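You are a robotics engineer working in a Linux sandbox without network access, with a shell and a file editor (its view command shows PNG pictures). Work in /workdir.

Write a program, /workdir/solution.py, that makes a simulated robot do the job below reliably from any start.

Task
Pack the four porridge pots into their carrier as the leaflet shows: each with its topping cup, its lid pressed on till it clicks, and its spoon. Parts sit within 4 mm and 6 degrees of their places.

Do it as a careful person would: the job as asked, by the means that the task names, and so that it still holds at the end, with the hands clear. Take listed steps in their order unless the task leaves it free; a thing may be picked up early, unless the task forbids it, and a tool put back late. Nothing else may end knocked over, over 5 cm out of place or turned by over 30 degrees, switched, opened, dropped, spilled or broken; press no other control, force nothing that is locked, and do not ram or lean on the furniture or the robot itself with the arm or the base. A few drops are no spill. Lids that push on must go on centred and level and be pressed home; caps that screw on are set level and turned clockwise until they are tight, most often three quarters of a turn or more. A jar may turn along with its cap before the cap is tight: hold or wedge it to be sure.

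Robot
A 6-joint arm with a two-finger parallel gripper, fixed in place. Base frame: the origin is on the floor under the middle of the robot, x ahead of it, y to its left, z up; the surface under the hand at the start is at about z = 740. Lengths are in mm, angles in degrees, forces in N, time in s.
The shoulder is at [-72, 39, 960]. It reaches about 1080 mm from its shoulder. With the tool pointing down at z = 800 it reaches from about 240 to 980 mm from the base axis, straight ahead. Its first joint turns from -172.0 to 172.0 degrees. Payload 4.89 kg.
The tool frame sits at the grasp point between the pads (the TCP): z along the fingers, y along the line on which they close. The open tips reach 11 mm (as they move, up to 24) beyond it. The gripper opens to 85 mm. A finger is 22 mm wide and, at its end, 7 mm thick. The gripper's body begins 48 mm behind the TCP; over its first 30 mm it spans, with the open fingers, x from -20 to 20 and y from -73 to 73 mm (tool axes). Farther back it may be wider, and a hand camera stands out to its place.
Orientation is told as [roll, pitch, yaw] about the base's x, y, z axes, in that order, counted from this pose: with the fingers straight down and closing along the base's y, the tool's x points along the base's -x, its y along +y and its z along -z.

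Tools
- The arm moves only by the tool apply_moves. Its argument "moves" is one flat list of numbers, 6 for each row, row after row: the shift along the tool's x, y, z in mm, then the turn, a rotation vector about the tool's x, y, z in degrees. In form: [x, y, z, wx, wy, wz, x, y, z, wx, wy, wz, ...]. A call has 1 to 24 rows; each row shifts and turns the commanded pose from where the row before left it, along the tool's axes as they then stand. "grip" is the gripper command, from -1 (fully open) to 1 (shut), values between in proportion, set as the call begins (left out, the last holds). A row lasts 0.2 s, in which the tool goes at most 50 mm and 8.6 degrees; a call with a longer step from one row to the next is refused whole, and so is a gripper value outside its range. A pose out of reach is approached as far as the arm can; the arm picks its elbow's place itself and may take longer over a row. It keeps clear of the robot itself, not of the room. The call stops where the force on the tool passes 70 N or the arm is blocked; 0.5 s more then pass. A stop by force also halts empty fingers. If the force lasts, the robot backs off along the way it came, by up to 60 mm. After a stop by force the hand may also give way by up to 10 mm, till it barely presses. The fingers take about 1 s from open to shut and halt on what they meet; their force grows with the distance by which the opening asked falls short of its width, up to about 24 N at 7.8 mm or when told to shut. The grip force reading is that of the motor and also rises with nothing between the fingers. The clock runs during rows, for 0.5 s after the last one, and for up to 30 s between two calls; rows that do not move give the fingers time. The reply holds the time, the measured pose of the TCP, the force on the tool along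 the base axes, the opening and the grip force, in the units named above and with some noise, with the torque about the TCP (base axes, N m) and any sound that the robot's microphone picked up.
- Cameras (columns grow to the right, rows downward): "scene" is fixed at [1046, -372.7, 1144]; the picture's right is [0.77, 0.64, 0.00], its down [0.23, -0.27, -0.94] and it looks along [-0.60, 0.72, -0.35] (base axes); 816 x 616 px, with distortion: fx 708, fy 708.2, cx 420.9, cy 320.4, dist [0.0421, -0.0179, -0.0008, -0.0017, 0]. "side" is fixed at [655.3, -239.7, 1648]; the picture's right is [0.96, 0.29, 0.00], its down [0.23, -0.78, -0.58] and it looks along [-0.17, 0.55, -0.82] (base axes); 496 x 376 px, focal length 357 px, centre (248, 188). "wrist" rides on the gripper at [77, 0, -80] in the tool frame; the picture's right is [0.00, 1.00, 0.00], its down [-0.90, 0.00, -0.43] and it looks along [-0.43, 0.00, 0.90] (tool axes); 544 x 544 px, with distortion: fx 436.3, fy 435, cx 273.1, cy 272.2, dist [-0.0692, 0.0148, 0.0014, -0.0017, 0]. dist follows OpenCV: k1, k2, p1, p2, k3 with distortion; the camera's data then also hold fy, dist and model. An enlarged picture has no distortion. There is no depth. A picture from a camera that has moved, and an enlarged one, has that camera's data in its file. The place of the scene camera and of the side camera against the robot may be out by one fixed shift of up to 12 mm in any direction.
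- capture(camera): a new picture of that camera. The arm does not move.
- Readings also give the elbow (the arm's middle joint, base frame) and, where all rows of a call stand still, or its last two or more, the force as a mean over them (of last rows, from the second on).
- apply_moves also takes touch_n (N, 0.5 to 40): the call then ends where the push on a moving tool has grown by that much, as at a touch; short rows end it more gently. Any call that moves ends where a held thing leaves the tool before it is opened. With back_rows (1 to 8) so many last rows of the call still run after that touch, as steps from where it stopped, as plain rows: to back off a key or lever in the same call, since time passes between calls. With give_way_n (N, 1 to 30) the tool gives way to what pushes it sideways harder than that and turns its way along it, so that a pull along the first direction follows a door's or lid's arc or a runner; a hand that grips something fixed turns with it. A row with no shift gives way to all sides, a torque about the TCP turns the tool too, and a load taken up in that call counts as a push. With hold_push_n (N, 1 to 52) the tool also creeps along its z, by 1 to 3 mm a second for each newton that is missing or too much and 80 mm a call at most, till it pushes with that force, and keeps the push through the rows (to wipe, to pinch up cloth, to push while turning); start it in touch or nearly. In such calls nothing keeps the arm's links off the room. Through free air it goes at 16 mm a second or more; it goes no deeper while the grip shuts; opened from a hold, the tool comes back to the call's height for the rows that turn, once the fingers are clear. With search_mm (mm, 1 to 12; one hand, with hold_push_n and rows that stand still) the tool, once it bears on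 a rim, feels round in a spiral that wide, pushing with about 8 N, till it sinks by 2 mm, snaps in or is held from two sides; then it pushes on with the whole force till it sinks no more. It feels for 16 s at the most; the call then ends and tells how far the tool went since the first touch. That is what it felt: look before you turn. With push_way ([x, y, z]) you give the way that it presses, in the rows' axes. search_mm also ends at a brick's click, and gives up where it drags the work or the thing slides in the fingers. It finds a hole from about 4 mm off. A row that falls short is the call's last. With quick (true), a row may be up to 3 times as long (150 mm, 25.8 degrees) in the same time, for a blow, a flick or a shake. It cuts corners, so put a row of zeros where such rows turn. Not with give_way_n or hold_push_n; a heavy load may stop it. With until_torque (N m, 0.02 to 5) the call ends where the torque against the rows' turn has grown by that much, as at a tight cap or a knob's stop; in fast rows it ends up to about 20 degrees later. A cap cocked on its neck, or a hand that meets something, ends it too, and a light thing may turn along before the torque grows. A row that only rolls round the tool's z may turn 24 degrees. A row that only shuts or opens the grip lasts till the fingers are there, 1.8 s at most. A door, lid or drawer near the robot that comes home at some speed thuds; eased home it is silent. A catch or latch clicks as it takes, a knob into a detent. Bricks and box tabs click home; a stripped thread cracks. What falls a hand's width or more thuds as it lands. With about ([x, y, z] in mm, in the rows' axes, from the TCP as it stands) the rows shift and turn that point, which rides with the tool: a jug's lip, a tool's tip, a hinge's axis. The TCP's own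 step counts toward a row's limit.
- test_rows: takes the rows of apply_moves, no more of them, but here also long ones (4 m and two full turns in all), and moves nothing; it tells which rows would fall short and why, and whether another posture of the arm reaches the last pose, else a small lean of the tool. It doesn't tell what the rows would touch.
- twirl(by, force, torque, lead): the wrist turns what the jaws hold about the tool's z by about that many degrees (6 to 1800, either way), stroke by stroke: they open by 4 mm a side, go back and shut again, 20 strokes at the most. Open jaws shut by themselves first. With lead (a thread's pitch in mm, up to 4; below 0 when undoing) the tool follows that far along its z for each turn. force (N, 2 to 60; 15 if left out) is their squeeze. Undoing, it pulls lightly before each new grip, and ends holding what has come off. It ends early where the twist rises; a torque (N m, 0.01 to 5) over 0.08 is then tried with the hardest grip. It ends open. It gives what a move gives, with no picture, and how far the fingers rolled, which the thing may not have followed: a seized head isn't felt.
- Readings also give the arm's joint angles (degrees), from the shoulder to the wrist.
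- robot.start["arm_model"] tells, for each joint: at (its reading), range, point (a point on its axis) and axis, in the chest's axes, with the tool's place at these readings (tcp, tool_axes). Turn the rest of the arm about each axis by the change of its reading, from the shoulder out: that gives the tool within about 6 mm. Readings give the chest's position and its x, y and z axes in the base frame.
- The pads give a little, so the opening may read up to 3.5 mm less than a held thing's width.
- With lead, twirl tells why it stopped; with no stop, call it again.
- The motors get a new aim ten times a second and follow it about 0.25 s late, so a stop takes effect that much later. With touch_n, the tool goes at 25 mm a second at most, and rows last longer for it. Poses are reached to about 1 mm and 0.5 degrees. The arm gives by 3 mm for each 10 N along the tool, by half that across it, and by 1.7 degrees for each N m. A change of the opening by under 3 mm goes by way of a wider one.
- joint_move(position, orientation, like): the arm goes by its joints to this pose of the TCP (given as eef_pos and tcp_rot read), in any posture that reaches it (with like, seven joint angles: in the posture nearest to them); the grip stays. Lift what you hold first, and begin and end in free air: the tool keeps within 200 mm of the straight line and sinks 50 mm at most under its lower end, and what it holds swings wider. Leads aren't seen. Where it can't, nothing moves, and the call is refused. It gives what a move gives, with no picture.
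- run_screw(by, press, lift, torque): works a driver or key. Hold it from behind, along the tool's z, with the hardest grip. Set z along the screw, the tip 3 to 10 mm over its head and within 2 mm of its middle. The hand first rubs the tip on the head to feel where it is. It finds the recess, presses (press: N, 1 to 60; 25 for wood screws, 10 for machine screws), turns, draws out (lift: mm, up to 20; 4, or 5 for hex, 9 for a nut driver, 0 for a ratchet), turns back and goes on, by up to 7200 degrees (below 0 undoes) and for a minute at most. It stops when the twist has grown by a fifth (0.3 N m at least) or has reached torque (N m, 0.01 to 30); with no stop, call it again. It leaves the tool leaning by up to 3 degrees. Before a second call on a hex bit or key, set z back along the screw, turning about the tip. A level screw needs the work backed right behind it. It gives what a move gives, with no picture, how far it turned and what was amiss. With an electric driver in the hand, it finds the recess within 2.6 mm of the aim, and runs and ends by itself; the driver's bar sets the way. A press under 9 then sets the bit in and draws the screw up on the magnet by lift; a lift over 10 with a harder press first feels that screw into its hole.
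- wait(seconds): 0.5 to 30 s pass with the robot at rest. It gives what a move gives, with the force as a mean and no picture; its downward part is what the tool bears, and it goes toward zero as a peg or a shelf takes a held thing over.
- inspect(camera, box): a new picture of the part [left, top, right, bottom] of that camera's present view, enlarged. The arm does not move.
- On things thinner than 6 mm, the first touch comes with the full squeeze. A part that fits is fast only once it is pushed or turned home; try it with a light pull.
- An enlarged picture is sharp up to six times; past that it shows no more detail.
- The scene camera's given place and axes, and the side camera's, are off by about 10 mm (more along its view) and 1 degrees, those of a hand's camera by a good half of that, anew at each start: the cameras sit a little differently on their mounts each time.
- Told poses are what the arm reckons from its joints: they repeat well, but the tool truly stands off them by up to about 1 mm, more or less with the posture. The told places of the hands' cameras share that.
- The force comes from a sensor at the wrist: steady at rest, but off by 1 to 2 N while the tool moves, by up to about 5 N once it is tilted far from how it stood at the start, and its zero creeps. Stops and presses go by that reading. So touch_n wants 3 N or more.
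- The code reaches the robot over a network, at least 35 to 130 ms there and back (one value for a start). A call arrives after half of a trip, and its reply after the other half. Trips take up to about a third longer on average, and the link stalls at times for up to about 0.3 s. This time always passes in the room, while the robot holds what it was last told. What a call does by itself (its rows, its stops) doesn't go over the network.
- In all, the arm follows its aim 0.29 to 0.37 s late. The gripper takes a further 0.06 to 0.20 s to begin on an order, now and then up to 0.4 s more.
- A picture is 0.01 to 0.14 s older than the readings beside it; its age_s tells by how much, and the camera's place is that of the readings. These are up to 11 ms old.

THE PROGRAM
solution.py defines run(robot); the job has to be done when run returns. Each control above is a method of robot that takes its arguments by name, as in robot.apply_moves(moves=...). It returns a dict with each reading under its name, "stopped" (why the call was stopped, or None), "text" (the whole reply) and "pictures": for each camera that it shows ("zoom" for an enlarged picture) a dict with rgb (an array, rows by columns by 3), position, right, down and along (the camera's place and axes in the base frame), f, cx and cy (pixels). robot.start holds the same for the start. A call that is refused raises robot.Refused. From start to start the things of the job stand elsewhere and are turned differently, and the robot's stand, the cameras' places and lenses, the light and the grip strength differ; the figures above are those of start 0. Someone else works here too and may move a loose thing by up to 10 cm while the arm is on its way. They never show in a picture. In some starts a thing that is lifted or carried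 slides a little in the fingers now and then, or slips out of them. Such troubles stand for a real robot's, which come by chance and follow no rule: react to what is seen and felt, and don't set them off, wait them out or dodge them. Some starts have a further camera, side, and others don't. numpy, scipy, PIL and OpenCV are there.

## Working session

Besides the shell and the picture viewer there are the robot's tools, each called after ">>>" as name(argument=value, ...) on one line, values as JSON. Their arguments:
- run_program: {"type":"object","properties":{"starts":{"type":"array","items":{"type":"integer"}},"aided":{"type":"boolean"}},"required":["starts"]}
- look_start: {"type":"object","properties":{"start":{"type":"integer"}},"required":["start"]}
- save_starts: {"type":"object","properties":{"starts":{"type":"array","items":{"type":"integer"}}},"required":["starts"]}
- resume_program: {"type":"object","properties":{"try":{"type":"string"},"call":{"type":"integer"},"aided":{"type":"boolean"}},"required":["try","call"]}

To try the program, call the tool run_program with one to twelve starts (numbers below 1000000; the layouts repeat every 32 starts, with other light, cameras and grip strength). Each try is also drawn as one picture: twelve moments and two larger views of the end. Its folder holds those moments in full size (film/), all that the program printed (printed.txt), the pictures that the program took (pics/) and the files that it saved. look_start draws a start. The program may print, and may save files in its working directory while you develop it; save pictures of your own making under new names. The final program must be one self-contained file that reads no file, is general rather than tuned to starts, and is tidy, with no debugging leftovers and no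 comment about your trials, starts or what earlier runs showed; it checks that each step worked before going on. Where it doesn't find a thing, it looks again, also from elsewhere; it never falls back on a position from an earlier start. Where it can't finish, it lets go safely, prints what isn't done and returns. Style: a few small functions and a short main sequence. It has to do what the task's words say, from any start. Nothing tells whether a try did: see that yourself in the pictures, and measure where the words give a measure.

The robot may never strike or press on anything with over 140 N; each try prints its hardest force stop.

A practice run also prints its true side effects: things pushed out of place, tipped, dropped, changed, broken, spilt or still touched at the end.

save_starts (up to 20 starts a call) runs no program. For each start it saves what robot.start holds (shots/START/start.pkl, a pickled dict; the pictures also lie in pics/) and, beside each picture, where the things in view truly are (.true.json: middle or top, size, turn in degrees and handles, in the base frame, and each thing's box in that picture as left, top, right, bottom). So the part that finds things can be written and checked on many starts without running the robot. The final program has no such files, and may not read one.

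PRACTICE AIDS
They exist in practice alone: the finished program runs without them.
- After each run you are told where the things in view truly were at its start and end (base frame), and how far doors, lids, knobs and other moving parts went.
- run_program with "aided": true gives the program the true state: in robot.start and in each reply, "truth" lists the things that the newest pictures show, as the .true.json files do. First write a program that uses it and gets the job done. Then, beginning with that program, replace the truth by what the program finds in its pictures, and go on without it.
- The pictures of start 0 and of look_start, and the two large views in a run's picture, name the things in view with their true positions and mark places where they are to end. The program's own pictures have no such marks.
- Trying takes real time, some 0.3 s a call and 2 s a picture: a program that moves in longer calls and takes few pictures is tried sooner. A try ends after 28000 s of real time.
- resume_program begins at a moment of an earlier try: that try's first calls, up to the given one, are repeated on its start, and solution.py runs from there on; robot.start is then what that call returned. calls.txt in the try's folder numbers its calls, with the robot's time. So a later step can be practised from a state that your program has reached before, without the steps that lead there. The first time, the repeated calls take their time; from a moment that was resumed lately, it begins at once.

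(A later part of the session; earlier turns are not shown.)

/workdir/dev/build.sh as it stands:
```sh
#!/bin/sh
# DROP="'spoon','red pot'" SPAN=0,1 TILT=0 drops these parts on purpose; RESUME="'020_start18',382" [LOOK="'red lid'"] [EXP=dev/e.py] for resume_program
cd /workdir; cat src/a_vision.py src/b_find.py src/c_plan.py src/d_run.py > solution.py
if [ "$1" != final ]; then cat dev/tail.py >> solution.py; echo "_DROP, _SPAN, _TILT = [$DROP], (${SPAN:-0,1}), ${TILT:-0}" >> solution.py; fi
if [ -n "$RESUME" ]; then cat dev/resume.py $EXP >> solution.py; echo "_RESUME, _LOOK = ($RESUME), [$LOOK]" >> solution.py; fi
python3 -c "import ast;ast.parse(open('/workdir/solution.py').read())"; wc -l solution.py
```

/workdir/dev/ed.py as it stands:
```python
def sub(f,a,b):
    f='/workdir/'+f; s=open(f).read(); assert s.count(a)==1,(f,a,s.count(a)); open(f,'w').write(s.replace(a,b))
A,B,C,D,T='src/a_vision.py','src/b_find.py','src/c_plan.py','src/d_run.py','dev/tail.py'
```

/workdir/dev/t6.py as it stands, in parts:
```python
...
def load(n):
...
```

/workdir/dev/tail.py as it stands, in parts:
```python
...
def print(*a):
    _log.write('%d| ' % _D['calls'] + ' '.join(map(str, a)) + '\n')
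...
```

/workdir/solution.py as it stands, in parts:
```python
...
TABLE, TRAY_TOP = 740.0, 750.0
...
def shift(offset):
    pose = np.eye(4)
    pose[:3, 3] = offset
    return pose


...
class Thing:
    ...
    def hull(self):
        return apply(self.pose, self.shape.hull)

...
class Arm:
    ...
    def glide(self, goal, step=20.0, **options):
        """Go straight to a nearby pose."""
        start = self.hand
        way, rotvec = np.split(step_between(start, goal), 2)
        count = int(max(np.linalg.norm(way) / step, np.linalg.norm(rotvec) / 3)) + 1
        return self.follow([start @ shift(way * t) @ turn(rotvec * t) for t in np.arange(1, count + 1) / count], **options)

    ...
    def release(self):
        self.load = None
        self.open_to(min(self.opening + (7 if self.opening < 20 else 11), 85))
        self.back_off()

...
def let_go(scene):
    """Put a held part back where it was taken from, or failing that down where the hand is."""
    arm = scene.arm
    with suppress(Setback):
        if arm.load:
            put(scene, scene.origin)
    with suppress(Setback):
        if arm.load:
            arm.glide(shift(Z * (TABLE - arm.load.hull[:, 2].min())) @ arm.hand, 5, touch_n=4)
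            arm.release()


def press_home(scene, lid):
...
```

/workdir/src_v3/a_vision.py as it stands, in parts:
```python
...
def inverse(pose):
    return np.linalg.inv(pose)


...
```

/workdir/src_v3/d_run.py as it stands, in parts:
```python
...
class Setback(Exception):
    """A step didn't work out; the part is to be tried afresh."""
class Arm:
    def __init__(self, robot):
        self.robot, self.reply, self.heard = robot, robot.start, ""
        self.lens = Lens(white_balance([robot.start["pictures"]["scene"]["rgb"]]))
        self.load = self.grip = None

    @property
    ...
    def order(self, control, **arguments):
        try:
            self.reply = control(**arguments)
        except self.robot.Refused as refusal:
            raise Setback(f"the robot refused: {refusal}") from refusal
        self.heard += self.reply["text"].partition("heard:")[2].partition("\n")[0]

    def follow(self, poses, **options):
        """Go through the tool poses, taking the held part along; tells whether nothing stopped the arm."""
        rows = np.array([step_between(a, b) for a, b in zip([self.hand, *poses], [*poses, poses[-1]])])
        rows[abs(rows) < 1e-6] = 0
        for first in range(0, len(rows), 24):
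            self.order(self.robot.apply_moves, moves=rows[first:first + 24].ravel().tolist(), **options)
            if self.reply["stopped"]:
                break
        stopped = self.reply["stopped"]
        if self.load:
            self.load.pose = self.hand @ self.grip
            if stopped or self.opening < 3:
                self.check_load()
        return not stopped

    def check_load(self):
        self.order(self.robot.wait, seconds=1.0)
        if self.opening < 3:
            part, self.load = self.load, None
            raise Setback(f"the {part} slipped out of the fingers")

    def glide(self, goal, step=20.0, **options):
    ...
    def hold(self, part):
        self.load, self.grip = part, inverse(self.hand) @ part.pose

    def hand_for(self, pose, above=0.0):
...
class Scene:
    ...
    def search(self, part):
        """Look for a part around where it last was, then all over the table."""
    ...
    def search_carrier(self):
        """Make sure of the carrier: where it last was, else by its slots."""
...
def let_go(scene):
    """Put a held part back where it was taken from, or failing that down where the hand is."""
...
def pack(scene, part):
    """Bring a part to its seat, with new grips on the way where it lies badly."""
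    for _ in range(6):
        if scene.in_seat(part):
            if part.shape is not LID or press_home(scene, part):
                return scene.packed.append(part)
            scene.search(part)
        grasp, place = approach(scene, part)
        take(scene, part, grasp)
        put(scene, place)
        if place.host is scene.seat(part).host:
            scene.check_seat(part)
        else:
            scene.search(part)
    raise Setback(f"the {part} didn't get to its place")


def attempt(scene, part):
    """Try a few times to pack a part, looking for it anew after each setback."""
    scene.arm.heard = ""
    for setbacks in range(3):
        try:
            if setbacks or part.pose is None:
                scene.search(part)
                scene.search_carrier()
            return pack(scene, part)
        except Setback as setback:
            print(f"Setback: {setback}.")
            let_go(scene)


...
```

```bash
cd /workdir && sed -n 120,142p runs/024_start16/calls.txt | cut -c1-260; echo; grep -h -B3 "SETBACK the .* slipped" runs/02[4-9]_*/log.txt | grep -v INJECT | cut -c1-200 | head -80
```

```text
120 286.7 s apply_moves
121 286.8 s capture
122 288.1 s apply_moves
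123 290.3 s apply_moves
124 292.8 s apply_moves
125 294.4 s wait
126 298.9 s apply_moves
127 299.0 s capture
128 302.4 s apply_moves
129 302.5 s capture
130 307.4 s apply_moves
131 307.6 s capture
132 312.8 s apply_moves
133 312.9 s capture
134 317.4 s apply_moves
135 317.5 s capture
136 321.8 s apply_moves
137 321.9 s capture
138 324.2 s apply_moves
139 325.9 s apply_moves
140 329.9 s apply_moves
141 330.0 s capture
142 331.6 s apply_moves

121| examine blue pot 0.2 cpu 0.1
122|    mv {'touch_n': 5} [825.7, 355.8, 781.7] F [-0.8, 0.9, 0.1] w 72.4
123|    mv {'grip': 1.0} [825.7, 355.8, 781.9] F [-0.8, 1.0, 0.1] w 57.6
125| SETBACK the blue pot slipped out of the fingers
--
54|    mv {'grip': 1.0} [272.0, 880.4, 821.4] F [0.3, 0.5, -0.4] w 56.9
59|    mv {'grip': 1.0} [506.6, 643.1, 929.3] F [0.1, 0.6, -0.7] w 0.0
60| SETBACK the red pot slipped out of the fingers
--
105|    mv {'grip': 1.0} [391.1, 721.7, 830.9] F [0.7, 0.0, 0.3] w 57.7
110|    mv {'grip': 1.0} [472.6, 554.3, 922.0] F [0.5, 0.1, -0.3] w 0.0
111| SETBACK the green pot slipped out of the fingers
--
183|    mv {'grip': 1.0} [460.4, 454.8, 780.4] F [0.5, -0.1, 0.3] w 51.9
188|    mv {'grip': 1.0} [484.3, 545.9, 926.7] F [0.1, 0.3, -0.8] w 0.0
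189| SETBACK the hazelnut cup slipped out of the fingers
--
217|    mv {'grip': 1.0} [764.4, 260.0, 791.2] F [0.3, -0.2, -0.3] w 51.1
222|    mv {'grip': 1.0} [673.3, 313.2, 879.0] F [0.2, 0.0, -0.3] w 0.0
223| SETBACK the chocolate cup slipped out of the fingers
--
267|    mv {'grip': 1.0} [523.3, 342.0, 780.4] F [0.2, 0.2, -0.8] w 51.5
272|    mv {'grip': 1.0} [668.9, 472.4, 953.0] F [0.2, 0.1, -0.9] w 0.0
273| SETBACK the banana cup slipped out of the fingers
--
339|    mv {'grip': 1.0} [771.3, 105.6, 769.2] F [0.5, 0.4, 0.0] w 59.3
344|    mv {'grip': 1.0} [715.0, 451.6, 941.6] F [0.5, 0.1, -1.1] w 0.0
345| SETBACK the yellow lid slipped out of the fingers
--
377|    mv {'grip': -0.68} [702.5, 506.3, 892.9] F [0.4, 0.6, -1.8] w 71.4 heard: thud
379|    mv {'grip': 1.0} [702.9, 506.1, 942.6] F [0.0, 0.4, -1.6] w 0.0
380| SETBACK the green lid slipped out of the fingers
--
409|    mv {'grip': 1.0} [821.8, 448.6, 775.2] F [0.5, 0.0, -0.5] w 58.9
414|    mv {'grip': 1.0} [653.8, 411.3, 942.7] F [0.5, 0.3, -0.9] w 0.0
415| SETBACK the blue lid slipped out of the fingers
--
34|    mv {'grip': 1.0} [427.2, 610.7, 821.2] F [-0.3, 0.5, 0.5] w 57.1
39|    mv {'grip': 1.0} [433.6, 427.6, 922.5] F [0.4, 0.0, 0.0] w 0.0
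40| SETBACK the red pot slipped out of the fingers
--
85|    mv {'grip': 1.0} [203.5, 948.9, 820.5] F [0.9, -0.7, -0.2] w 57.1
90|    mv {'grip': 1.0} [295.6, 624.7, 900.4] F [-0.3, 0.2, -0.6] w 0.0
91| SETBACK the green pot slipped out of the fingers
--
159|    mv {'grip': 1.0} [179.0, 695.9, 790.4] F [0.9, 0.0, 0.1] w 51.9
164|    mv {'grip': 1.0} [450.5, 419.6, 945.8] F [-0.3, -0.3, -0.5] w 0.0
165| SETBACK the hazelnut cup slipped out of the fingers
--
214|    mv {'grip': 1.0} [597.4, 478.9, 785.4] F [-1.3, 1.4, -0.5] w 51.9
219|    mv {'grip': 1.0} [368.5, 420.0, 955.1] F [-0.1, -0.1, -0.8] w 0.0
220| SETBACK the chocolate cup slipped out of the fingers
--
354|    mv {'grip': 1.0} [564.8, 576.5, 781.0] F [-0.1, -0.6, 2.2] w 51.3
359|    mv {'grip': 1.0} [455.0, 584.5, 853.0] F [0.4, 0.0, -0.7] w 0.0
360| SETBACK the banana cup slipped out of the fingers
--
558|    mv {'grip': 1.0} [802.4, 320.4, 770.8] F [0.6, -1.2, 0.3] w 59.2
563|    mv {'grip': 1.0} [331.8, 442.7, 940.9] F [-0.5, -0.4, -0.6] w 0.0
564| SETBACK the green lid slipped out of the fingers
--
749|    mv {'grip': 1.0} [650.3, 387.2, 773.9] F [-0.1, 0.7, 0.4] w 58.9
754|    mv {'grip': 1.0} [247.0, 494.6, 948.4] F [0.2, -0.5, -1.0] w 0.0
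755| SETBACK the blue lid slipped out of the fingers
--
244|    mv {'grip': 1.0} [93.5, 569.7, 855.1] F [0.1, -0.2, 0.3] w 6.4
249|    mv {'grip': 1.0} [260.2, 561.4, 989.5] F [0.0, 0.1, -0.4] w 0.0
250| SETBACK the red spoon slipped out of the fingers
--
342|    mv {'grip': 1.0} [24.9, 643.3, 855.7] F [0.0, -0.7, 0.1] w 6.4
347|    mv {'grip': 1.0} [125.0, 598.8, 922.9] F [0.5, -0.5, -0.4] w 0.0
348| SETBACK the yellow spoon slipped out of the fingers
--
399|    mv {'grip': 1.0} [461.1, 217.9, 855.2] F [0.3, -0.3, 0.1] w 6.4
404|    mv {'grip': 1.0} [411.1, 356.0, 923.4] F [0.6, -0.5, -0.7] w 0.0
405| SETBACK the green spoon slipped out of the fingers
--
455|    mv {'grip': 1.0} [532.5, 147.0, 855.4] F [0.1, -0.6, 0.6] w 6.4
460|    mv {'grip': 1.0} [465.4, 350.5, 968.1] F [0.2, -0.3, -0.3] w 0.0
461| SETBACK the blue spoon slipped out of the fingers
```

```bash
cd /workdir/dev && cat > p30.py <<'EOF'
from ed import *
sub(D, "        self.load = self.grip = None\n", "        self.load = self.grip = self.held_width = None\n")
sub(D, '''            if stopped or self.opening < 3:
                self.check_load()
        return not stopped

    def check_load(self):
        self.order(self.robot.wait, seconds=1.0)
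        if self.opening < 3:
            part, self.load = self.load, None
            raise Setback(f"the {part} slipped out of the fingers")
''', '''            if stopped or self.held_width - self.opening > 3:
                self.check_load()
        return not stopped

    def check_load(self):
        """Let the fingers settle, and see from their opening whether they hold the part as before."""
        self.order(self.robot.wait, seconds=1.0)
        part, shrunk, self.held_width = self.load, self.held_width - self.opening, self.opening
        if self.opening < 2:
            self.load = None
            raise Setback(f"the {part} slipped out of the fingers")
        if shrunk > 3:
            raise Setback(f"the {part} turned in the fingers")
''')
sub(D, '''        self.load, self.grip = part, inverse(self.hand) @ part.pose
''', '''        self.load, self.grip, self.held_width = part, inverse(self.hand) @ part.pose, self.opening
''')
sub(D, '''    """Bring a part to its seat, with new grips on the way where it lies badly."""
    for _ in range(6):
''', '''    """Bring a part to its seat, with new grips on the way where it lies badly."""
    if part.pose is None:
        raise Setback(f"the {part} wasn't found")
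    for _ in range(6):
''')
sub(D, '''    """Try a few times to pack a part, looking for it anew after each setback."""
    scene.arm.heard = ""
    for setbacks in range(3):
        try:
            if setbacks or part.pose is None:
                scene.search(part)
                scene.search_carrier()
            return pack(scene, part)
        except Setback as setback:
            print(f"Setback: {setback}.")
            let_go(scene)
''', '''    """Try a few times to pack a part, looking anew for it and for the carrier after each setback."""
    scene.arm.heard = ""
    for _ in range(4):
        try:
            return pack(scene, part)
        except Setback as setback:
            print(f"Setback: {setback}.")
        let_go(scene)
        with suppress(Setback):
            scene.search(part)
        with suppress(Setback):
            scene.search_carrier()
''')
EOF
python3 p30.py && cd .. && sh dev/build.sh && cat dev/sum.sh dev/story.sh
```

```text
1563 solution.py
#!/bin/sh
for d in /workdir/runs/$1_start*; do echo "== $(basename $d)"; grep -E "SETBACK|END|CRASH|Error|INJECT|stopped|short|leaves|left the|to None|to holder|press_home" $d/log.txt | cut -c1-${2:-150} | sed 's/ SETBACK//' | head -${3:-14}; done
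#!/bin/sh
# story.sh RUN [lines]: what happened from the first setback on
for d in /workdir/runs/$1*; do echo "== $(basename $d)"; awk '/SETBACK|INJECT|CRASH/{on=1} /check_seat.*True/{if(on)print; on=0} /END/{print; next} on' $d/log.txt | grep -E "SETBACK|END|CRASH|Error|INJECT|plan |spot |check_seat|best_drag|lower False|press_home" | grep -v "slipped out" | sed -E 's/ cpu [0-9.]+$//; s/ roll.*stretch/ st/; s/SETBACK the/!!/; s/ +/ /g' | cut -c1-120 | head -${2:-45}; done
```

```bash
cd /workdir/dev && cat > p31.py <<'EOF'
from ed import *
sub(D, '''            arm.glide(shift(Z * (TABLE - arm.load.hull[:, 2].min())) @ arm.hand, 5, touch_n=4)
            arm.release()
''', '''            arm.glide(shift(Z * (TABLE - arm.load.hull[:, 2].min())) @ arm.hand, 5, touch_n=4)
    if arm.load:
        arm.release()
''')
EOF
python3 p31.py && cd .. && sh dev/build.sh && tail -2 solution.py
```

```text
1564 solution.py
    pickle.dump(_D['pics'], open('looks.pkl', 'wb'))
_DROP, _SPAN, _TILT = [], (0,1), 0
```

>>> run_program(starts=[62,63,56,65,66,68,69,71], aided=true)

```text
start 62: the program ran to its end; ended at 975 s after 457 calls; force stops 0; side effects: none; picture: runs/030_start62/film.png
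truly, at the start (base frame, mm): pot carrier middle [604.0, 446.0, 756.0], turned 41.0 degrees; porridge pot middle [457.0, 472.0, 782.0], turned 103.0 degrees; hazelnut cup middle [257.0, 855.0, 754.0], turned -151.0 degrees; porridge spoon middle [283.0, 606.0, 804.0], turned -45.0 degrees; porridge pot middle [472.0, 904.0, 767.0], turned 147.0 degrees; chocolate cup middle [764.0, 83.0, 754.0], turned -135.0 degrees; porridge spoon middle [213.0, 677.0, 804.0], turned -45.0 degrees; porridge pot middle [386.0, 689.0, 792.0], turned 161.0 degrees; raspberry cup middle [255.0, 561.0, 754.0], turned -110.0 degrees; porridge spoon middle [637.0, 234.0, 804.0], turned -41.0 degrees; porridge pot middle [413.0, 532.0, 767.0], turned 46.0 degrees; banana cup middle [963.0, 536.0, 754.0], turned -36.0 degrees; porridge spoon middle [713.0, 169.0, 804.0], turned -41.0 degrees; pot lid middle [768.0, 216.0, 760.0], turned -128.0 degrees; pot lid middle [684.0, 329.0, 760.0], turned 93.0 degrees; pot lid middle [944.0, 283.0, 750.0], turned -76.0 degrees
truly, at the end (base frame, mm): pot carrier middle [604.0, 446.0, 756.0], turned 41.0 degrees; porridge pot middle [506.0, 381.0, 796.0], turned 87.0 degrees; hazelnut cup middle [506.0, 381.0, 834.0], turned 170.0 degrees; porridge spoon middle [539.0, 342.0, 803.0], turned 41.0 degrees; porridge pot middle [565.0, 430.0, 796.0], turned -114.0 degrees; chocolate cup middle [566.0, 430.0, 834.0], turned -110.0 degrees; porridge spoon middle [598.0, 392.0, 803.0], turned 41.0 degrees; porridge pot middle [624.0, 483.0, 796.0], turned 132.0 degrees; raspberry cup middle [625.0, 483.0, 834.0], turned 141.0 degrees; porridge spoon middle [657.0, 444.0, 803.0], turned 42.0 degrees; porridge pot middle [683.0, 535.0, 796.0],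 turned 105.0 degrees; banana cup middle [682.0, 535.0, 834.0], turned -11.0 degrees; porridge spoon middle [717.0, 495.0, 803.0], turned 41.0 degrees; pot lid middle [506.0, 381.0, 841.0], turned -136.0 degrees; pot lid middle [565.0, 430.0, 841.0], turned 84.0 degrees; pot lid middle [624.0, 483.0, 841.0], turned -133.0 degrees

start 63: the program ran to its end; ended at 671 s after 328 calls; force stops 0; side effects: none; picture: runs/030_start63/film.png
truly, at the start (base frame, mm): pot carrier middle [375.0, 489.0, 756.0], turned -36.0 degrees; porridge pot middle [312.0, 865.0, 787.0], turned -31.0 degrees; hazelnut cup middle [-29.0, 712.0, 754.0], turned -42.0 degrees; porridge spoon middle [142.0, 606.0, 804.0], turned -45.0 degrees; porridge pot middle [36.0, 783.0, 782.0], turned 173.0 degrees; chocolate cup middle [762.0, 244.0, 754.0], turned -46.0 degrees; porridge spoon middle [71.0, 677.0, 804.0], turned -45.0 degrees; porridge pot middle [154.0, 890.0, 787.0], turned -54.0 degrees; raspberry cup middle [294.0, 970.0, 754.0], turned -168.0 degrees; porridge spoon middle [498.0, 252.0, 804.0], turned -46.0 degrees; porridge pot middle [474.0, 637.0, 782.0], turned -48.0 degrees; banana cup middle [405.0, 272.0, 754.0], turned 141.0 degrees; porridge spoon middle [568.0, 181.0, 804.0], turned -46.0 degrees; pot lid middle [667.0, 467.0, 760.0], turned 70.0 degrees; pot lid middle [666.0, 162.0, 757.0], turned -142.0 degrees; pot lid middle [613.0, 294.0, 760.0], turned 36.0 degrees
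truly, at the end (base frame, mm): pot carrier middle [375.0, 489.0, 756.0], turned -36.0 degrees; porridge pot middle [288.0, 570.0, 796.0], turned -16.0 degrees; hazelnut cup middle [288.0, 570.0, 834.0], turned -78.0 degrees; porridge spoon middle [258.0, 529.0, 803.0], turned -36.0 degrees; porridge pot middle [351.0, 523.0, 796.0], turned -173.0 degrees; chocolate cup middle [351.0, 523.0, 834.0], turned -12.0 degrees; porridge spoon middle [321.0, 482.0, 803.0], turned -36.0 degrees; porridge pot middle [414.0, 479.0, 796.0], turned -162.0 degrees; raspberry cup middle [414.0, 479.0, 834.0], turned -93.0 degrees; porridge spoon middle [385.0, 437.0, 803.0], turned -36.0 degrees; porridge pot middle [477.0, 432.0, 796.0], turned -63.0 degrees; banana cup middle [477.0, 433.0, 834.0], turned 165.0 degrees; porridge spoon middle [447.0, 391.0, 803.0], turned -36.0 degrees; pot lid middle [288.0, 570.0, 841.0], turned 100.0 degrees; pot lid middle [351.0, 523.0, 841.0], turned -97.0 degrees; pot lid middle [414.0, 479.0, 841.0], turned 61.0 degrees

start 56: the program ran to its end; ended at 724 s after 344 calls; force stops 0; side effects: none; picture: runs/030_start56/film.png
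truly, at the start (base frame, mm): pot carrier middle [341.0, 453.0, 756.0], turned 149.0 degrees; porridge pot middle [426.0, 610.0, 782.0], turned -98.0 degrees; hazelnut cup middle [178.0, 696.0, 764.0], turned -161.0 degrees; porridge spoon middle [105.0, 610.0, 804.0], turned -47.0 degrees; porridge pot middle [170.0, 821.0, 792.0], turned 29.0 degrees; chocolate cup middle [603.0, 472.0, 760.0], turned 176.0 degrees; porridge spoon middle [37.0, 683.0, 804.0], turned -47.0 degrees; porridge pot middle [204.0, 950.0, 783.0], turned 105.0 degrees; raspberry cup middle [24.0, 786.0, 759.0], turned -131.0 degrees; porridge spoon middle [493.0, 243.0, 804.0], turned -44.0 degrees; porridge pot middle [347.0, 866.0, 767.0], turned 124.0 degrees; banana cup middle [563.0, 576.0, 754.0], turned 171.0 degrees; porridge spoon middle [564.0, 173.0, 804.0], turned -44.0 degrees; pot lid middle [780.0, 431.0, 750.0], turned 104.0 degrees; pot lid middle [699.0, 167.0, 750.0], turned 16.0 degrees; pot lid middle [797.0, 321.0, 757.0], turned -44.0 degrees
truly, at the end (base frame, mm): pot carrier middle [341.0, 453.0, 756.0], turned 149.0 degrees; porridge pot middle [432.0, 380.0, 796.0], turned -120.0 degrees; hazelnut cup middle [432.0, 381.0, 834.0], turned 176.0 degrees; porridge spoon middle [460.0, 424.0, 803.0], turned 149.0 degrees; porridge pot middle [367.0, 421.0, 796.0], turned -43.0 degrees; chocolate cup middle [367.0, 420.0, 834.0], turned -148.0 degrees; porridge spoon middle [394.0, 464.0, 803.0], turned 148.0 degrees; porridge pot middle [301.0, 461.0, 796.0], turned 63.0 degrees; raspberry cup middle [301.0, 461.0, 834.0], turned -162.0 degrees; porridge spoon middle [328.0, 507.0, 803.0], turned 149.0 degrees; porridge pot middle [234.0, 502.0, 796.0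], turned 169.0 degrees; banana cup middle [233.0, 502.0, 834.0], turned -171.0 degrees; porridge spoon middle [261.0, 546.0, 803.0], turned 149.0 degrees; pot lid middle [432.0, 380.0, 841.0], turned 122.0 degrees; pot lid middle [367.0, 421.0, 841.0], turned 5.0 degrees; pot lid middle [301.0, 461.0, 841.0], turned -5.0 degrees

start 65: the program ran to its end; ended at 589 s after 294 calls; force stops 0; side effects: none; picture: runs/030_start65/film.png
truly, at the start (base frame, mm): pot carrier middle [583.0, 562.0, 756.0], turned 49.0 degrees; porridge pot middle [348.0, 791.0, 792.0], turned -151.0 degrees; hazelnut cup middle [481.0, 773.0, 764.0], turned -135.0 degrees; porridge spoon middle [297.0, 644.0, 804.0], turned -39.0 degrees; porridge pot middle [261.0, 849.0, 792.0], turned 150.0 degrees; chocolate cup middle [837.0, 220.0, 764.0], turned -131.0 degrees; porridge spoon middle [219.0, 707.0, 804.0], turned -39.0 degrees; porridge pot middle [314.0, 971.0, 787.0], turned -104.0 degrees; raspberry cup middle [386.0, 885.0, 764.0], turned -3.0 degrees; porridge spoon middle [683.0, 276.0, 804.0], turned -47.0 degrees; porridge pot middle [472.0, 622.0, 782.0], turned 35.0 degrees; banana cup middle [582.0, 361.0, 754.0], turned -151.0 degrees; porridge spoon middle [752.0, 203.0, 804.0], turned -47.0 degrees; pot lid middle [690.0, 426.0, 750.0], turned -164.0 degrees; pot lid middle [772.0, 130.0, 755.0], turned -94.0 degrees; pot lid middle [955.0, 482.0, 750.0], turned 160.0 degrees
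truly, at the end (base frame, mm): pot carrier middle [583.0, 562.0, 756.0], turned 49.0 degrees; porridge pot middle [496.0, 482.0, 796.0], turned -173.0 degrees; hazelnut cup middle [497.0, 482.0, 834.0], turned -145.0 degrees; porridge spoon middle [536.0, 450.0, 803.0], turned 49.0 degrees; porridge pot middle [547.0, 541.0, 796.0], turned 120.0 degrees; chocolate cup middle [548.0, 541.0, 834.0], turned -101.0 degrees; porridge spoon middle [586.0, 508.0, 803.0], turned 50.0 degrees; porridge pot middle [598.0, 600.0, 796.0], turned -104.0 degrees; raspberry cup middle [597.0, 600.0, 834.0], turned -23.0 degrees; porridge spoon middle [637.0, 566.0, 803.0], turned 49.0 degrees; porridge pot middle [649.0, 661.0, 796.0], turned 35.0 degrees; banana cup middle [649.0, 661.0, 834.0], turned -141.0 degrees; porridge spoon middle [688.0, 627.0, 803.0], turned 49.0 degrees; pot lid middle [496.0, 482.0, 841.0], turned 166.0 degrees; pot lid middle [547.0, 541.0, 841.0], turned -55.0 degrees; pot lid middle [598.0, 600.0, 841.0], turned -131.0 degrees

start 66: the program ran to its end; ended at 767 s after 356 calls; force stops 0; side effects: none; picture: runs/030_start66/film.png
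truly, at the start (base frame, mm): pot carrier middle [550.0, 538.0, 756.0], turned 22.0 degrees; porridge pot middle [231.0, 542.0, 782.0], turned -167.0 degrees; hazelnut cup middle [232.0, 800.0, 764.0], turned 6.0 degrees; porridge spoon middle [216.0, 648.0, 804.0], turned -52.0 degrees; porridge pot middle [224.0, 962.0, 767.0], turned -141.0 degrees; chocolate cup middle [749.0, 234.0, 764.0], turned 70.0 degrees; porridge spoon middle [153.0, 726.0, 804.0], turned -52.0 degrees; porridge pot middle [386.0, 920.0, 787.0], turned -156.0 degrees; raspberry cup middle [424.0, 652.0, 754.0], turned -127.0 degrees; porridge spoon middle [602.0, 288.0, 804.0], turned -45.0 degrees; porridge pot middle [390.0, 747.0, 792.0], turned -8.0 degrees; banana cup middle [698.0, 446.0, 764.0], turned 104.0 degrees; porridge spoon middle [672.0, 217.0, 804.0], turned -45.0 degrees; pot lid middle [913.0, 324.0, 755.0], turned -86.0 degrees; pot lid middle [786.0, 505.0, 759.0], turned -63.0 degrees; pot lid middle [841.0, 409.0, 760.0], turned -166.0 degrees
truly, at the end (base frame, mm): pot carrier middle [550.0, 538.0, 756.0], turned 22.0 degrees; porridge pot middle [435.0, 508.0, 796.0], turned 175.0 degrees; hazelnut cup middle [435.0, 508.0, 834.0], turned -21.0 degrees; porridge spoon middle [455.0, 463.0, 803.0], turned 22.0 degrees; porridge pot middle [509.0, 537.0, 796.0], turned -81.0 degrees; chocolate cup middle [510.0, 538.0, 834.0], turned 93.0 degrees; porridge spoon middle [528.0, 488.0, 803.0], turned 22.0 degrees; porridge pot middle [582.0, 566.0, 796.0], turned -159.0 degrees; raspberry cup middle [582.0, 566.0, 834.0], turned -133.0 degrees; porridge spoon middle [599.0, 517.0, 803.0], turned 22.0 degrees; porridge pot middle [654.0, 593.0, 796.0],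 turned -36.0 degrees; banana cup middle [654.0, 593.0, 834.0], turned 116.0 degrees; porridge spoon middle [673.0, 546.0, 803.0], turned 22.0 degrees; pot lid middle [435.0, 508.0, 841.0], turned -63.0 degrees; pot lid middle [509.0, 537.0, 841.0], turned -52.0 degrees; pot lid middle [581.0, 566.0, 841.0], turned -144.0 degrees

start 68: the program ran to its end; ended at 560 s after 275 calls; force stops 0; side effects: none; picture: runs/030_start68/film.png
truly, at the start (base frame, mm): pot carrier middle [499.0, 467.0, 756.0], turned -45.0 degrees; porridge pot middle [74.0, 598.0, 782.0], turned -124.0 degrees; hazelnut cup middle [208.0, 651.0, 764.0], turned 52.0 degrees; porridge spoon middle [213.0, 535.0, 804.0], turned -45.0 degrees; porridge pot middle [409.0, 798.0, 782.0], turned -28.0 degrees; chocolate cup middle [664.0, 295.0, 764.0], turned 20.0 degrees; porridge spoon middle [142.0, 606.0, 804.0], turned -45.0 degrees; porridge pot middle [184.0, 782.0, 787.0], turned -128.0 degrees; raspberry cup middle [472.0, 659.0, 754.0], turned 49.0 degrees; porridge spoon middle [573.0, 159.0, 804.0], turned -45.0 degrees; porridge pot middle [349.0, 482.0, 782.0], turned 133.0 degrees; banana cup middle [383.0, 381.0, 754.0], turned 42.0 degrees; porridge spoon middle [644.0, 89.0, 804.0], turned -45.0 degrees; pot lid middle [713.0, 401.0, 756.0], turned 116.0 degrees; pot lid middle [800.0, 273.0, 760.0], turned -125.0 degrees; pot lid middle [870.0, 167.0, 750.0], turned 155.0 degrees
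truly, at the end (base frame, mm): pot carrier middle [499.0, 467.0, 756.0], turned -45.0 degrees; porridge pot middle [426.0, 560.0, 796.0], turned -119.0 degrees; hazelnut cup middle [426.0, 561.0, 834.0], turned -4.0 degrees; porridge spoon middle [391.0, 526.0, 803.0], turned -45.0 degrees; porridge pot middle [481.0, 505.0, 796.0], turned -3.0 degrees; chocolate cup middle [481.0, 505.0, 834.0], turned 35.0 degrees; porridge spoon middle [446.0, 468.0, 803.0], turned -46.0 degrees; porridge pot middle [536.0, 450.0, 796.0], turned -163.0 degrees; raspberry cup middle [536.0, 450.0, 834.0], turned 34.0 degrees; porridge spoon middle [500.0, 414.0, 803.0], turned -46.0 degrees; porridge pot middle [591.0, 395.0, 796.0], turned 118.0 degrees; banana cup middle [591.0, 395.0, 834.0], turned 28.0 degrees; porridge spoon middle [555.0, 357.0, 803.0], turned -46.0 degrees; pot lid middle [426.0, 560.0, 841.0], turned 151.0 degrees; pot lid middle [481.0, 505.0, 841.0], turned -99.0 degrees; pot lid middle [536.0, 450.0, 841.0], turned 130.0 degrees

start 69: the program ran to its end; ended at 581 s after 295 calls; force stops 0; side effects: none; picture: runs/030_start69/film.png
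truly, at the start (base frame, mm): pot carrier middle [499.0, 538.0, 756.0], turned -45.0 degrees; porridge pot middle [345.0, 781.0, 792.0], turned 150.0 degrees; hazelnut cup middle [449.0, 944.0, 754.0], turned -125.0 degrees; porridge spoon middle [213.0, 606.0, 804.0], turned -45.0 degrees; porridge pot middle [303.0, 491.0, 767.0], turned -145.0 degrees; chocolate cup middle [479.0, 415.0, 754.0], turned 3.0 degrees; porridge spoon middle [142.0, 677.0, 804.0], turned -45.0 degrees; porridge pot middle [46.0, 701.0, 782.0], turned 75.0 degrees; raspberry cup middle [118.0, 771.0, 759.0], turned -103.0 degrees; porridge spoon middle [566.0, 252.0, 804.0], turned -45.0 degrees; porridge pot middle [408.0, 863.0, 782.0], turned 36.0 degrees; banana cup middle [357.0, 437.0, 754.0], turned -89.0 degrees; porridge spoon middle [637.0, 182.0, 804.0], turned -45.0 degrees; pot lid middle [605.0, 605.0, 750.0], turned 64.0 degrees; pot lid middle [855.0, 266.0, 755.0], turned -161.0 degrees; pot lid middle [778.0, 355.0, 760.0], turned -25.0 degrees
truly, at the end (base frame, mm): pot carrier middle [499.0, 538.0, 756.0], turned -45.0 degrees; porridge pot middle [426.0, 631.0, 796.0], turned 135.0 degrees; hazelnut cup middle [426.0, 631.0, 834.0], turned 166.0 degrees; porridge spoon middle [390.0, 594.0, 803.0], turned -45.0 degrees; porridge pot middle [481.0, 576.0, 796.0], turned -138.0 degrees; chocolate cup middle [481.0, 576.0, 834.0], turned -61.0 degrees; porridge spoon middle [445.0, 539.0, 803.0], turned -45.0 degrees; porridge pot middle [537.0, 520.0, 796.0], turned 30.0 degrees; raspberry cup middle [537.0, 520.0, 834.0], turned -147.0 degrees; porridge spoon middle [500.0, 484.0, 803.0], turned -45.0 degrees; porridge pot middle [591.0, 465.0, 796.0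], turned -39.0 degrees; banana cup middle [591.0, 465.0, 834.0], turned -103.0 degrees; porridge spoon middle [556.0, 430.0, 803.0], turned -46.0 degrees; pot lid middle [426.0, 631.0, 841.0], turned 99.0 degrees; pot lid middle [481.0, 576.0, 841.0], turned -126.0 degrees; pot lid middle [537.0, 520.0, 841.0], turned -10.0 degrees

start 71: the program ran to its end; ended at 683 s after 315 calls; force stops 0; side effects: none; picture: runs/030_start71/film.png
truly, at the start (base frame, mm): pot carrier middle [520.0, 474.0, 756.0], turned -125.0 degrees; porridge pot middle [345.0, 665.0, 792.0], turned 59.0 degrees; hazelnut cup middle [152.0, 587.0, 754.0], turned -138.0 degrees; porridge spoon middle [248.0, 588.0, 804.0], turned -45.0 degrees; porridge pot middle [264.0, 484.0, 782.0], turned -12.0 degrees; chocolate cup middle [571.0, 322.0, 754.0], turned 167.0 degrees; porridge spoon middle [177.0, 659.0, 804.0], turned -45.0 degrees; porridge pot middle [225.0, 909.0, 767.0], turned -140.0 degrees; raspberry cup middle [171.0, 770.0, 759.0], turned 56.0 degrees; porridge spoon middle [602.0, 217.0, 804.0], turned -45.0 degrees; porridge pot middle [403.0, 599.0, 782.0], turned -56.0 degrees; banana cup middle [808.0, 333.0, 764.0], turned -63.0 degrees; porridge spoon middle [672.0, 146.0, 804.0], turned -45.0 degrees; pot lid middle [874.0, 402.0, 750.0], turned 39.0 degrees; pot lid middle [757.0, 248.0, 760.0], turned 118.0 degrees; pot lid middle [891.0, 250.0, 757.0], turned -11.0 degrees
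truly, at the end (base frame, mm): pot carrier middle [520.0, 474.0, 756.0], turned -125.0 degrees; porridge pot middle [599.0, 562.0, 796.0], turned 23.0 degrees; hazelnut cup middle [600.0, 562.0, 834.0], turned -104.0 degrees; porridge spoon middle [557.0, 591.0, 803.0], turned -125.0 degrees; porridge pot middle [555.0, 499.0, 796.0], turned -28.0 degrees; chocolate cup middle [555.0, 498.0, 834.0], turned 131.0 degrees; porridge spoon middle [515.0, 527.0, 803.0], turned -125.0 degrees; porridge pot middle [510.0, 434.0, 796.0], turned 158.0 degrees; raspberry cup middle [510.0, 434.0, 834.0], turned 10.0 degrees; porridge spoon middle [468.0, 464.0, 803.0], turned -125.0 degrees; porridge pot middle [463.0, 371.0, 796.0], turned -81.0 degrees; banana cup middle [463.0, 372.0, 834.0], turned -48.0 degrees; porridge spoon middle [423.0, 400.0, 803.0], turned -125.0 degrees; pot lid middle [599.0, 562.0, 841.0], turned 63.0 degrees; pot lid middle [555.0, 499.0, 841.0], turned 142.0 degrees; pot lid middle [510.0, 434.0, 841.0], turned -47.0 degrees
```

```bash
cd /workdir; sh dev/sum.sh 030; for d in runs/030_start*; do echo $d $(grep -c "snap" $d/log.txt); done; cat runs/030_start62/printed.txt | head; head -3 runs/030_start62/calls.txt; grep -c snap runs/030_start62/calls.txt
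```

```text
== 030_start56
74| plan blue pot z 44 lean 90 w 52 slant 10/2 roll 15/79 stretch 774/570 to None tilt 88 cpu 3.0
116| the hazelnut cup wasn't between the fingers
344| END packed 16 cpu 65
== 030_start62
85| plan yellow pot z 53 lean 120 w 52 slant 34/32 roll 12/90 stretch 773/714 to None tilt 88 cpu 2.9
122| plan blue pot z 35 lean 60 w 52 slant 27/60 roll 75/-81 stretch 518/622 to None tilt 0 cpu 2.7
206| plan banana cup z 21 lean 45 w 52 slant 43/45 roll -6/-98 stretch 788/582 to None tilt 0 cpu 1.4
327|    mv {} [474.6, 563.4, 870.0] F [1.3, -0.7, 0.9] w 0.0 stopped in row 11: the held thing left the tool; the commanded pose is now the measured o
328| the yellow spoon slipped out of the fingers
336| plan yellow spoon z 23 lean 120 w 10 slant 23/30 roll 93/-15 stretch 560/333 to None tilt 90 cpu 0.7
338| plan yellow spoon z 31 lean 45 w 10 slant 53/45 roll 52/22 stretch 566/449 to holder tilt 0 cpu 0.6
340| plan yellow spoon z 31 lean 45 w 10 slant 53/45 roll 52/22 stretch 563/449 to holder tilt 0 cpu 0.6
457| END packed 16 cpu 140
== 030_start63
86|    mv {} [389.5, 593.2, 871.7] F [-0.3, -0.1, 0.5] w 0.0 stopped in row 14: the held thing left the tool; the commanded pose is now the measured o
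87| the green pot slipped out of the fingers
95| plan green pot z 44 lean 90 w 52 slant 3/2 roll -82/73 stretch 625/366 to None tilt 88 cpu 2.8
328| END packed 16 cpu 57
== 030_start65
294| END packed 16 cpu 60
== 030_start66
64| plan green pot z 32 lean 45 w 52 slant 27/45 roll 14/-13 stretch 767/336 to None tilt 0 cpu 3.0
106|    mv {} [387.9, 748.1, 866.1] F [-0.2, 0.5, 0.1] w 0.0 stopped in row 5: the held thing left the tool; the commanded pose is now the measured on
107| the blue pot slipped out of the fingers
132| plan yellow pot z 49 lean 105 w 52 slant 21/17 roll 123/-51 stretch 788/525 to None tilt 88 cpu 2.8
356| END packed 16 cpu 77
== 030_start68
275| END packed 16 cpu 39
== 030_start69
295| END packed 16 cpu 68
== 030_start71
93| plan green pot z 44 lean 90 w 52 slant 10/2 roll -60/80 stretch 773/639 to None tilt 88 cpu 3.0
315| END packed 16 cpu 164
runs/030_start56 4
runs/030_start62 4
runs/030_start63 4
runs/030_start65 4
runs/030_start66 4
runs/030_start68 4
runs/030_start69 4
runs/030_start71 4
1 3.3 s apply_moves
2 3.4 s capture
3 6.3 s apply_moves
0
```

View /workdir/runs/030_start62/film.png

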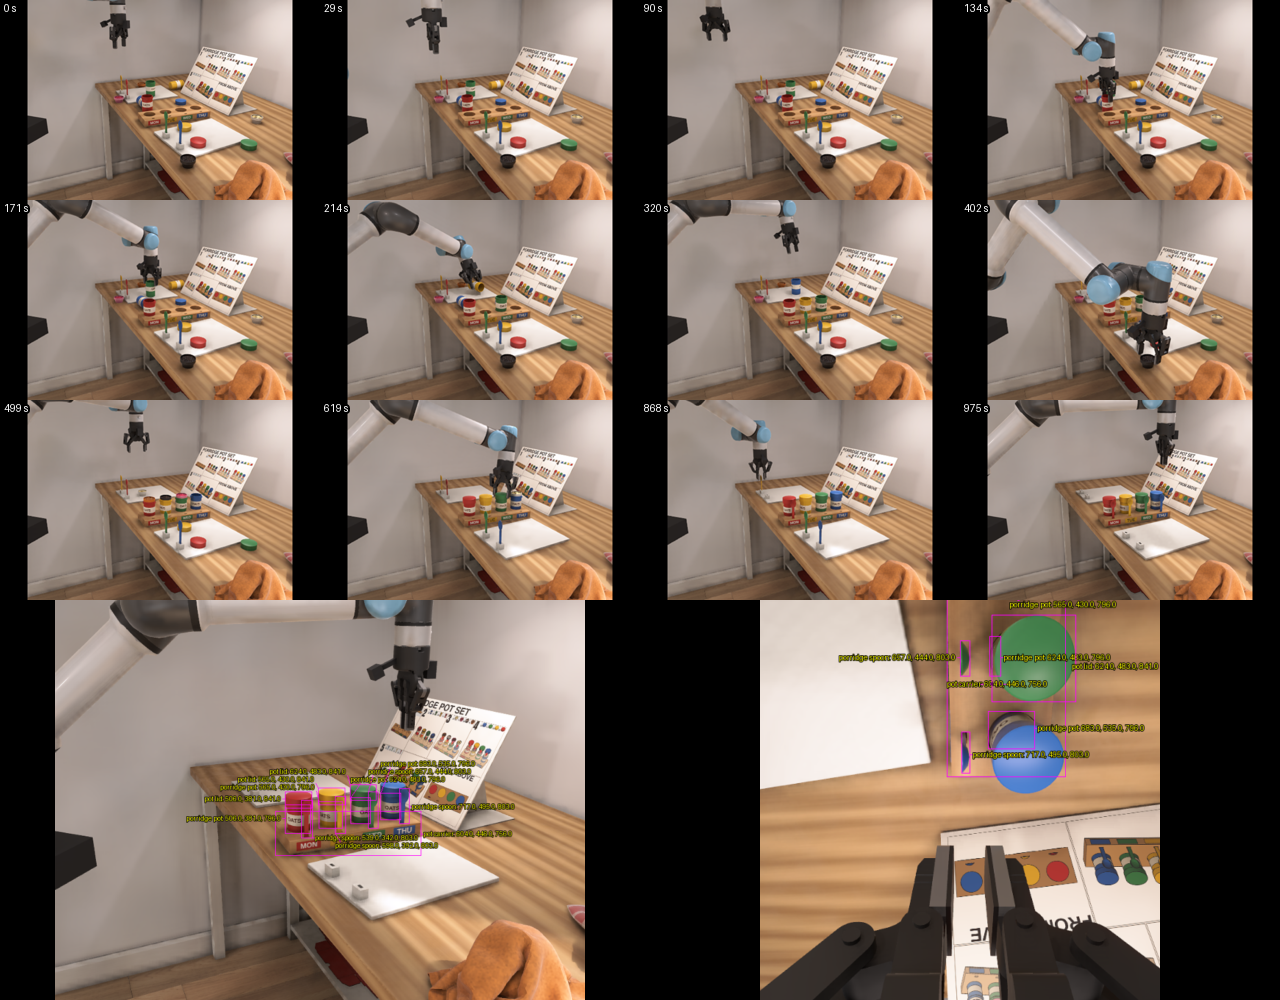

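```bash
cd /workdir && cp -r src src_v4; ls; ls runs | head -40; ls runs/001* runs/001*/pics | head -40; cat shots/0/pics/000_scene.true.json | head -c 1500
```

```text
dev
pics
runs
shots
solution.py
src
src_v1
src_v2
src_v3
src_v4
start0
view
002_start1
004_start1
005_start11
005_start13
005_start2
005_start21
005_start4
005_start45
005_start7
005_start9
006_start4
007_start4
008_start4
009_start32
009_start33
009_start34
009_start37
009_start39
009_start40
009_start41
009_start42
009_start43
009_start44
009_start47
009_start48
010_start36
010_start41
011_start32
011_start36
012_start36
013_start36
014_start1
014_start11
014_start2
014_start3
014_start5
014_start7
014_start8
014_start9
015_start3
{"time_s": 0.0, "things": [{"name": "pot carrier", "centre": [469.0, 470.0, 756.0], "size": [320.0, 104.0, 33.0], "yaw": -141.0, "tilt": 0, "foot_top_z": [740.0, 773.0], "box": [379, 305, 596, 349]}, {"name": "porridge pot", "centre": [411.0, 818.0, 782.0], "size": [58.0, 58.0, 85.0], "yaw": -1.0, "tilt": 0, "foot_top_z": [740.0, 825.0], "box": [551, 232, 581, 281]}, {"name": "hazelnut cup", "centre": [193.0, 484.0, 754.0], "size": [52.0, 52.0, 28.0], "yaw": -139.0, "tilt": 0, "foot_top_z": [740.0, 768.0], "box": [349, 280, 379, 302]}, {"name": "porridge spoon", "centre": [252.0, 517.0, 804.0], "size": [25.0, 6.0, 109.0], "yaw": -46.0, "tilt": 0, "foot_top_z": [750.0, 859.0], "box": [398, 236, 402, 285]}, {"name": "porridge pot", "centre": [283.0, 821.0, 782.0], "size": [58.0, 58.0, 85.0], "yaw": -155.0, "tilt": 0, "foot_top_z": [740.0, 825.0], "box": [496, 223, 526, 266]}, {"name": "chocolate cup", "centre": [619.0, 330.0, 754.0], "size": [52.0, 52.0, 28.0], "yaw": -138.0, "tilt": 0, "foot_top_z": [740.0, 768.0], "box": [497, 366, 539, 401]}, {"name": "porridge spoon", "centre":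 [183.0, 589.0, 804.0], "size": [25.0, 6.0, 109.0], "yaw": -46.0, "tilt": 0, "foot_top_z": [750.0, 859.0], "box": [396, 223, 400, 270]}, {"name": "porridge pot", "centre": [179.0, 673.0, 792.0], "size": [58.0, 58.0, 85.0], "yaw": -141.0, "tilt": 0, "foot_top_z": [750.0, 835.0], "box": [410, 224, 440, 272]}, {"name": "raspberry cup", "centre": [105.0, 566.0, 754.0], "size": [52.0, 52.0, 28.0], "yaw": -ls: cannot access 'runs/001*': No such file or directory
ls: cannot access 'runs/001*/pics': No such file or directory
```

```bash
cd /workdir && ls -la view pics runs/002_start1 runs/002_start1/pics runs/004_start1/pics | head -90
```

```text
pics:
total 8
drwxr-xr-x  2 agent agent 4096 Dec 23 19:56 .
drwxr-xr-x 13 agent agent 4096 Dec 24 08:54 ..

runs/002_start1:
total 12
drwxr-xr-x  3 agent agent 4096 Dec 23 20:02 .
drwxr-xr-x 86 agent agent 4096 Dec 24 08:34 ..
drwxr-xr-x  2 agent agent 4096 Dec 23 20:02 pics

runs/002_start1/pics:
total 1316
drwxr-xr-x 2 agent agent   4096 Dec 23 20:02 .
drwxr-xr-x 3 agent agent   4096 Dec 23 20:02 ..
-rw-r--r-- 1 agent agent    277 Jan  1  1970 000_scene.json
-rw-r--r-- 1 agent agent 598732 Jan  1  1970 000_scene.png
-rw-r--r-- 1 agent agent    192 Jan  1  1970 000_side.json
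-rw-r--r-- 1 agent agent 291485 Jan  1  1970 000_side.png
-rw-r--r-- 1 agent agent    271 Jan  1  1970 000_wrist.json
-rw-r--r-- 1 agent agent 426529 Jan  1  1970 000_wrist.png

runs/004_start1/pics:
total 3412
drwxr-xr-x 2 agent agent   4096 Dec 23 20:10 .
drwxr-xr-x 4 agent agent   4096 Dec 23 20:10 ..
-rw-r--r-- 1 agent agent    277 Jan  1  1970 000_scene.json
-rw-r--r-- 1 agent agent 606290 Jan  1  1970 000_scene.png
-rw-r--r-- 1 agent agent    192 Jan  1  1970 000_side.json
-rw-r--r-- 1 agent agent 272783 Jan  1  1970 000_side.png
-rw-r--r-- 1 agent agent    271 Jan  1  1970 000_wrist.json
-rw-r--r-- 1 agent agent 423963 Jan  1  1970 000_wrist.png
-rw-r--r-- 1 agent agent    198 Jan  1  1970 001_zoom.json
-rw-r--r-- 1 agent agent 657795 Jan  1  1970 001_zoom.png
-rw-r--r-- 1 agent agent    271 Jan  1  1970 004_wrist.json
-rw-r--r-- 1 agent agent 390675 Jan  1  1970 004_wrist.png
-rw-r--r-- 1 agent agent    196 Jan  1  1970 005_zoom.json
-rw-r--r-- 1 agent agent 354099 Jan  1  1970 005_zoom.png
-rw-r--r-- 1 agent agent    194 Jan  1  1970 006_zoom.json
-rw-r--r-- 1 agent agent 368315 Jan  1  1970 006_zoom.png
-rw-r--r-- 1 agent agent    276 Jan  1  1970 009_wrist.json
-rw-r--r-- 1 agent agent 363161 Jan  1  1970 009_wrist.png

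view:
total 3520
drwxr-xr-x  2 agent agent    4096 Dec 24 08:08 .
drwxr-xr-x 13 agent agent    4096 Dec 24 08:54 ..
-rw-r--r--  1 agent agent 1925359 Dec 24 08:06 a.png
-rw-r--r--  1 agent agent 1554054 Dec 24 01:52 b.png
-rw-r--r--  1 agent agent   14584 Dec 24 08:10 cup.png
-rw-r--r--  1 agent agent   14577 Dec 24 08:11 lid.png
-rw-r--r--  1 agent agent   14238 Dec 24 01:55 pot.png
-rw-r--r--  1 agent agent   59012 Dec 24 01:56 spoon.png
```

View /workdir/runs/004_start1/pics/001_zoom.png

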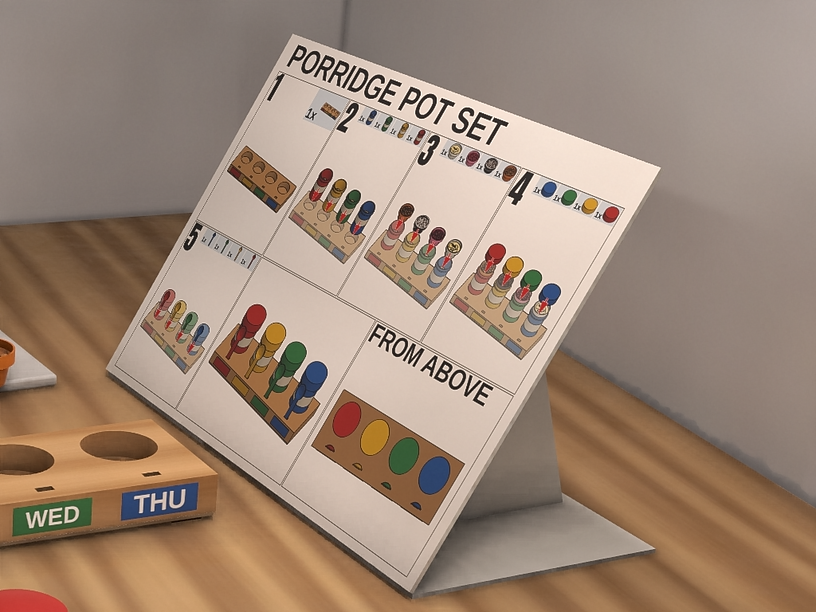

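```bash
cd /workdir && python3 - <<'EOF'
import pickle,glob,json,numpy as np
C=[];T=set();P=[]
for f in sorted(glob.glob('shots/*/start.pkl')):
    s=pickle.load(open(f,'rb'))
    C.append(np.r_[s['chest position'],np.ravel(s['chest axes'])[:2]])
    P.append(np.r_[s['eef_pos'],s['tcp_rot']])
    t=json.load(open(f.replace('start.pkl','pics/000_scene.true.json')))
    T|={u['foot_top_z'][0] for u in t['things'] if u['name']=='pot carrier'}
C=np.array(C);P=np.array(P)
print(len(C),C.min(0),C.max(0),T); print(P.min(0),P.max(0))
EOF
sh dev/build.sh final; python3 -m pyflakes solution.py 2>&1 | head; awk 'length>140' solution.py | wc -l; grep -n -i -E "debug|trial|start [0-9]|truth|open\(|pickle|TODO" solution.py
python3 - <<'EOF'
import ast,re
src=open('/workdir/solution.py').read(); t=ast.parse(src)
names=[n.name for n in ast.walk(t) if isinstance(n,(ast.FunctionDef,ast.ClassDef))]+[x.id for n in t.body if isinstance(n,ast.Assign) for tg in n.targets for x in ast.walk(tg) if isinstance(x,ast.Name)]
print('used once:',[n for n in names if len(re.findall(r'\b'+n+r'\b',src))<2])
print('longest:',sorted([(n.end_lineno-n.lineno+1,n.name) for n in ast.walk(t) if isinstance(n,ast.FunctionDef)])[-6:])
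EOF
```

```text
32 [-3.000e-01 -2.000e-01  9.597e+02  1.000e+00  0.000e+00] [3.000e-01 2.000e-01 9.602e+02 1.000e+00 2.000e-04] {740.0}
[-5.390e+01 -3.575e+02  9.988e+02 -1.000e-01 -1.000e-01 -1.000e-01] [6.2340e+02 6.0440e+02 1.0955e+03 1.0000e-01 2.0000e-01 1.0000e-01]
1457 solution.py
python3.13: No module named pyflakes
2
used once: ['run', '__str__']
longest: [(19, 'route'), (19, 'take'), (20, 'best_shift'), (21, 'contour'), (22, 'colour_patches'), (33, 'fit')]
```

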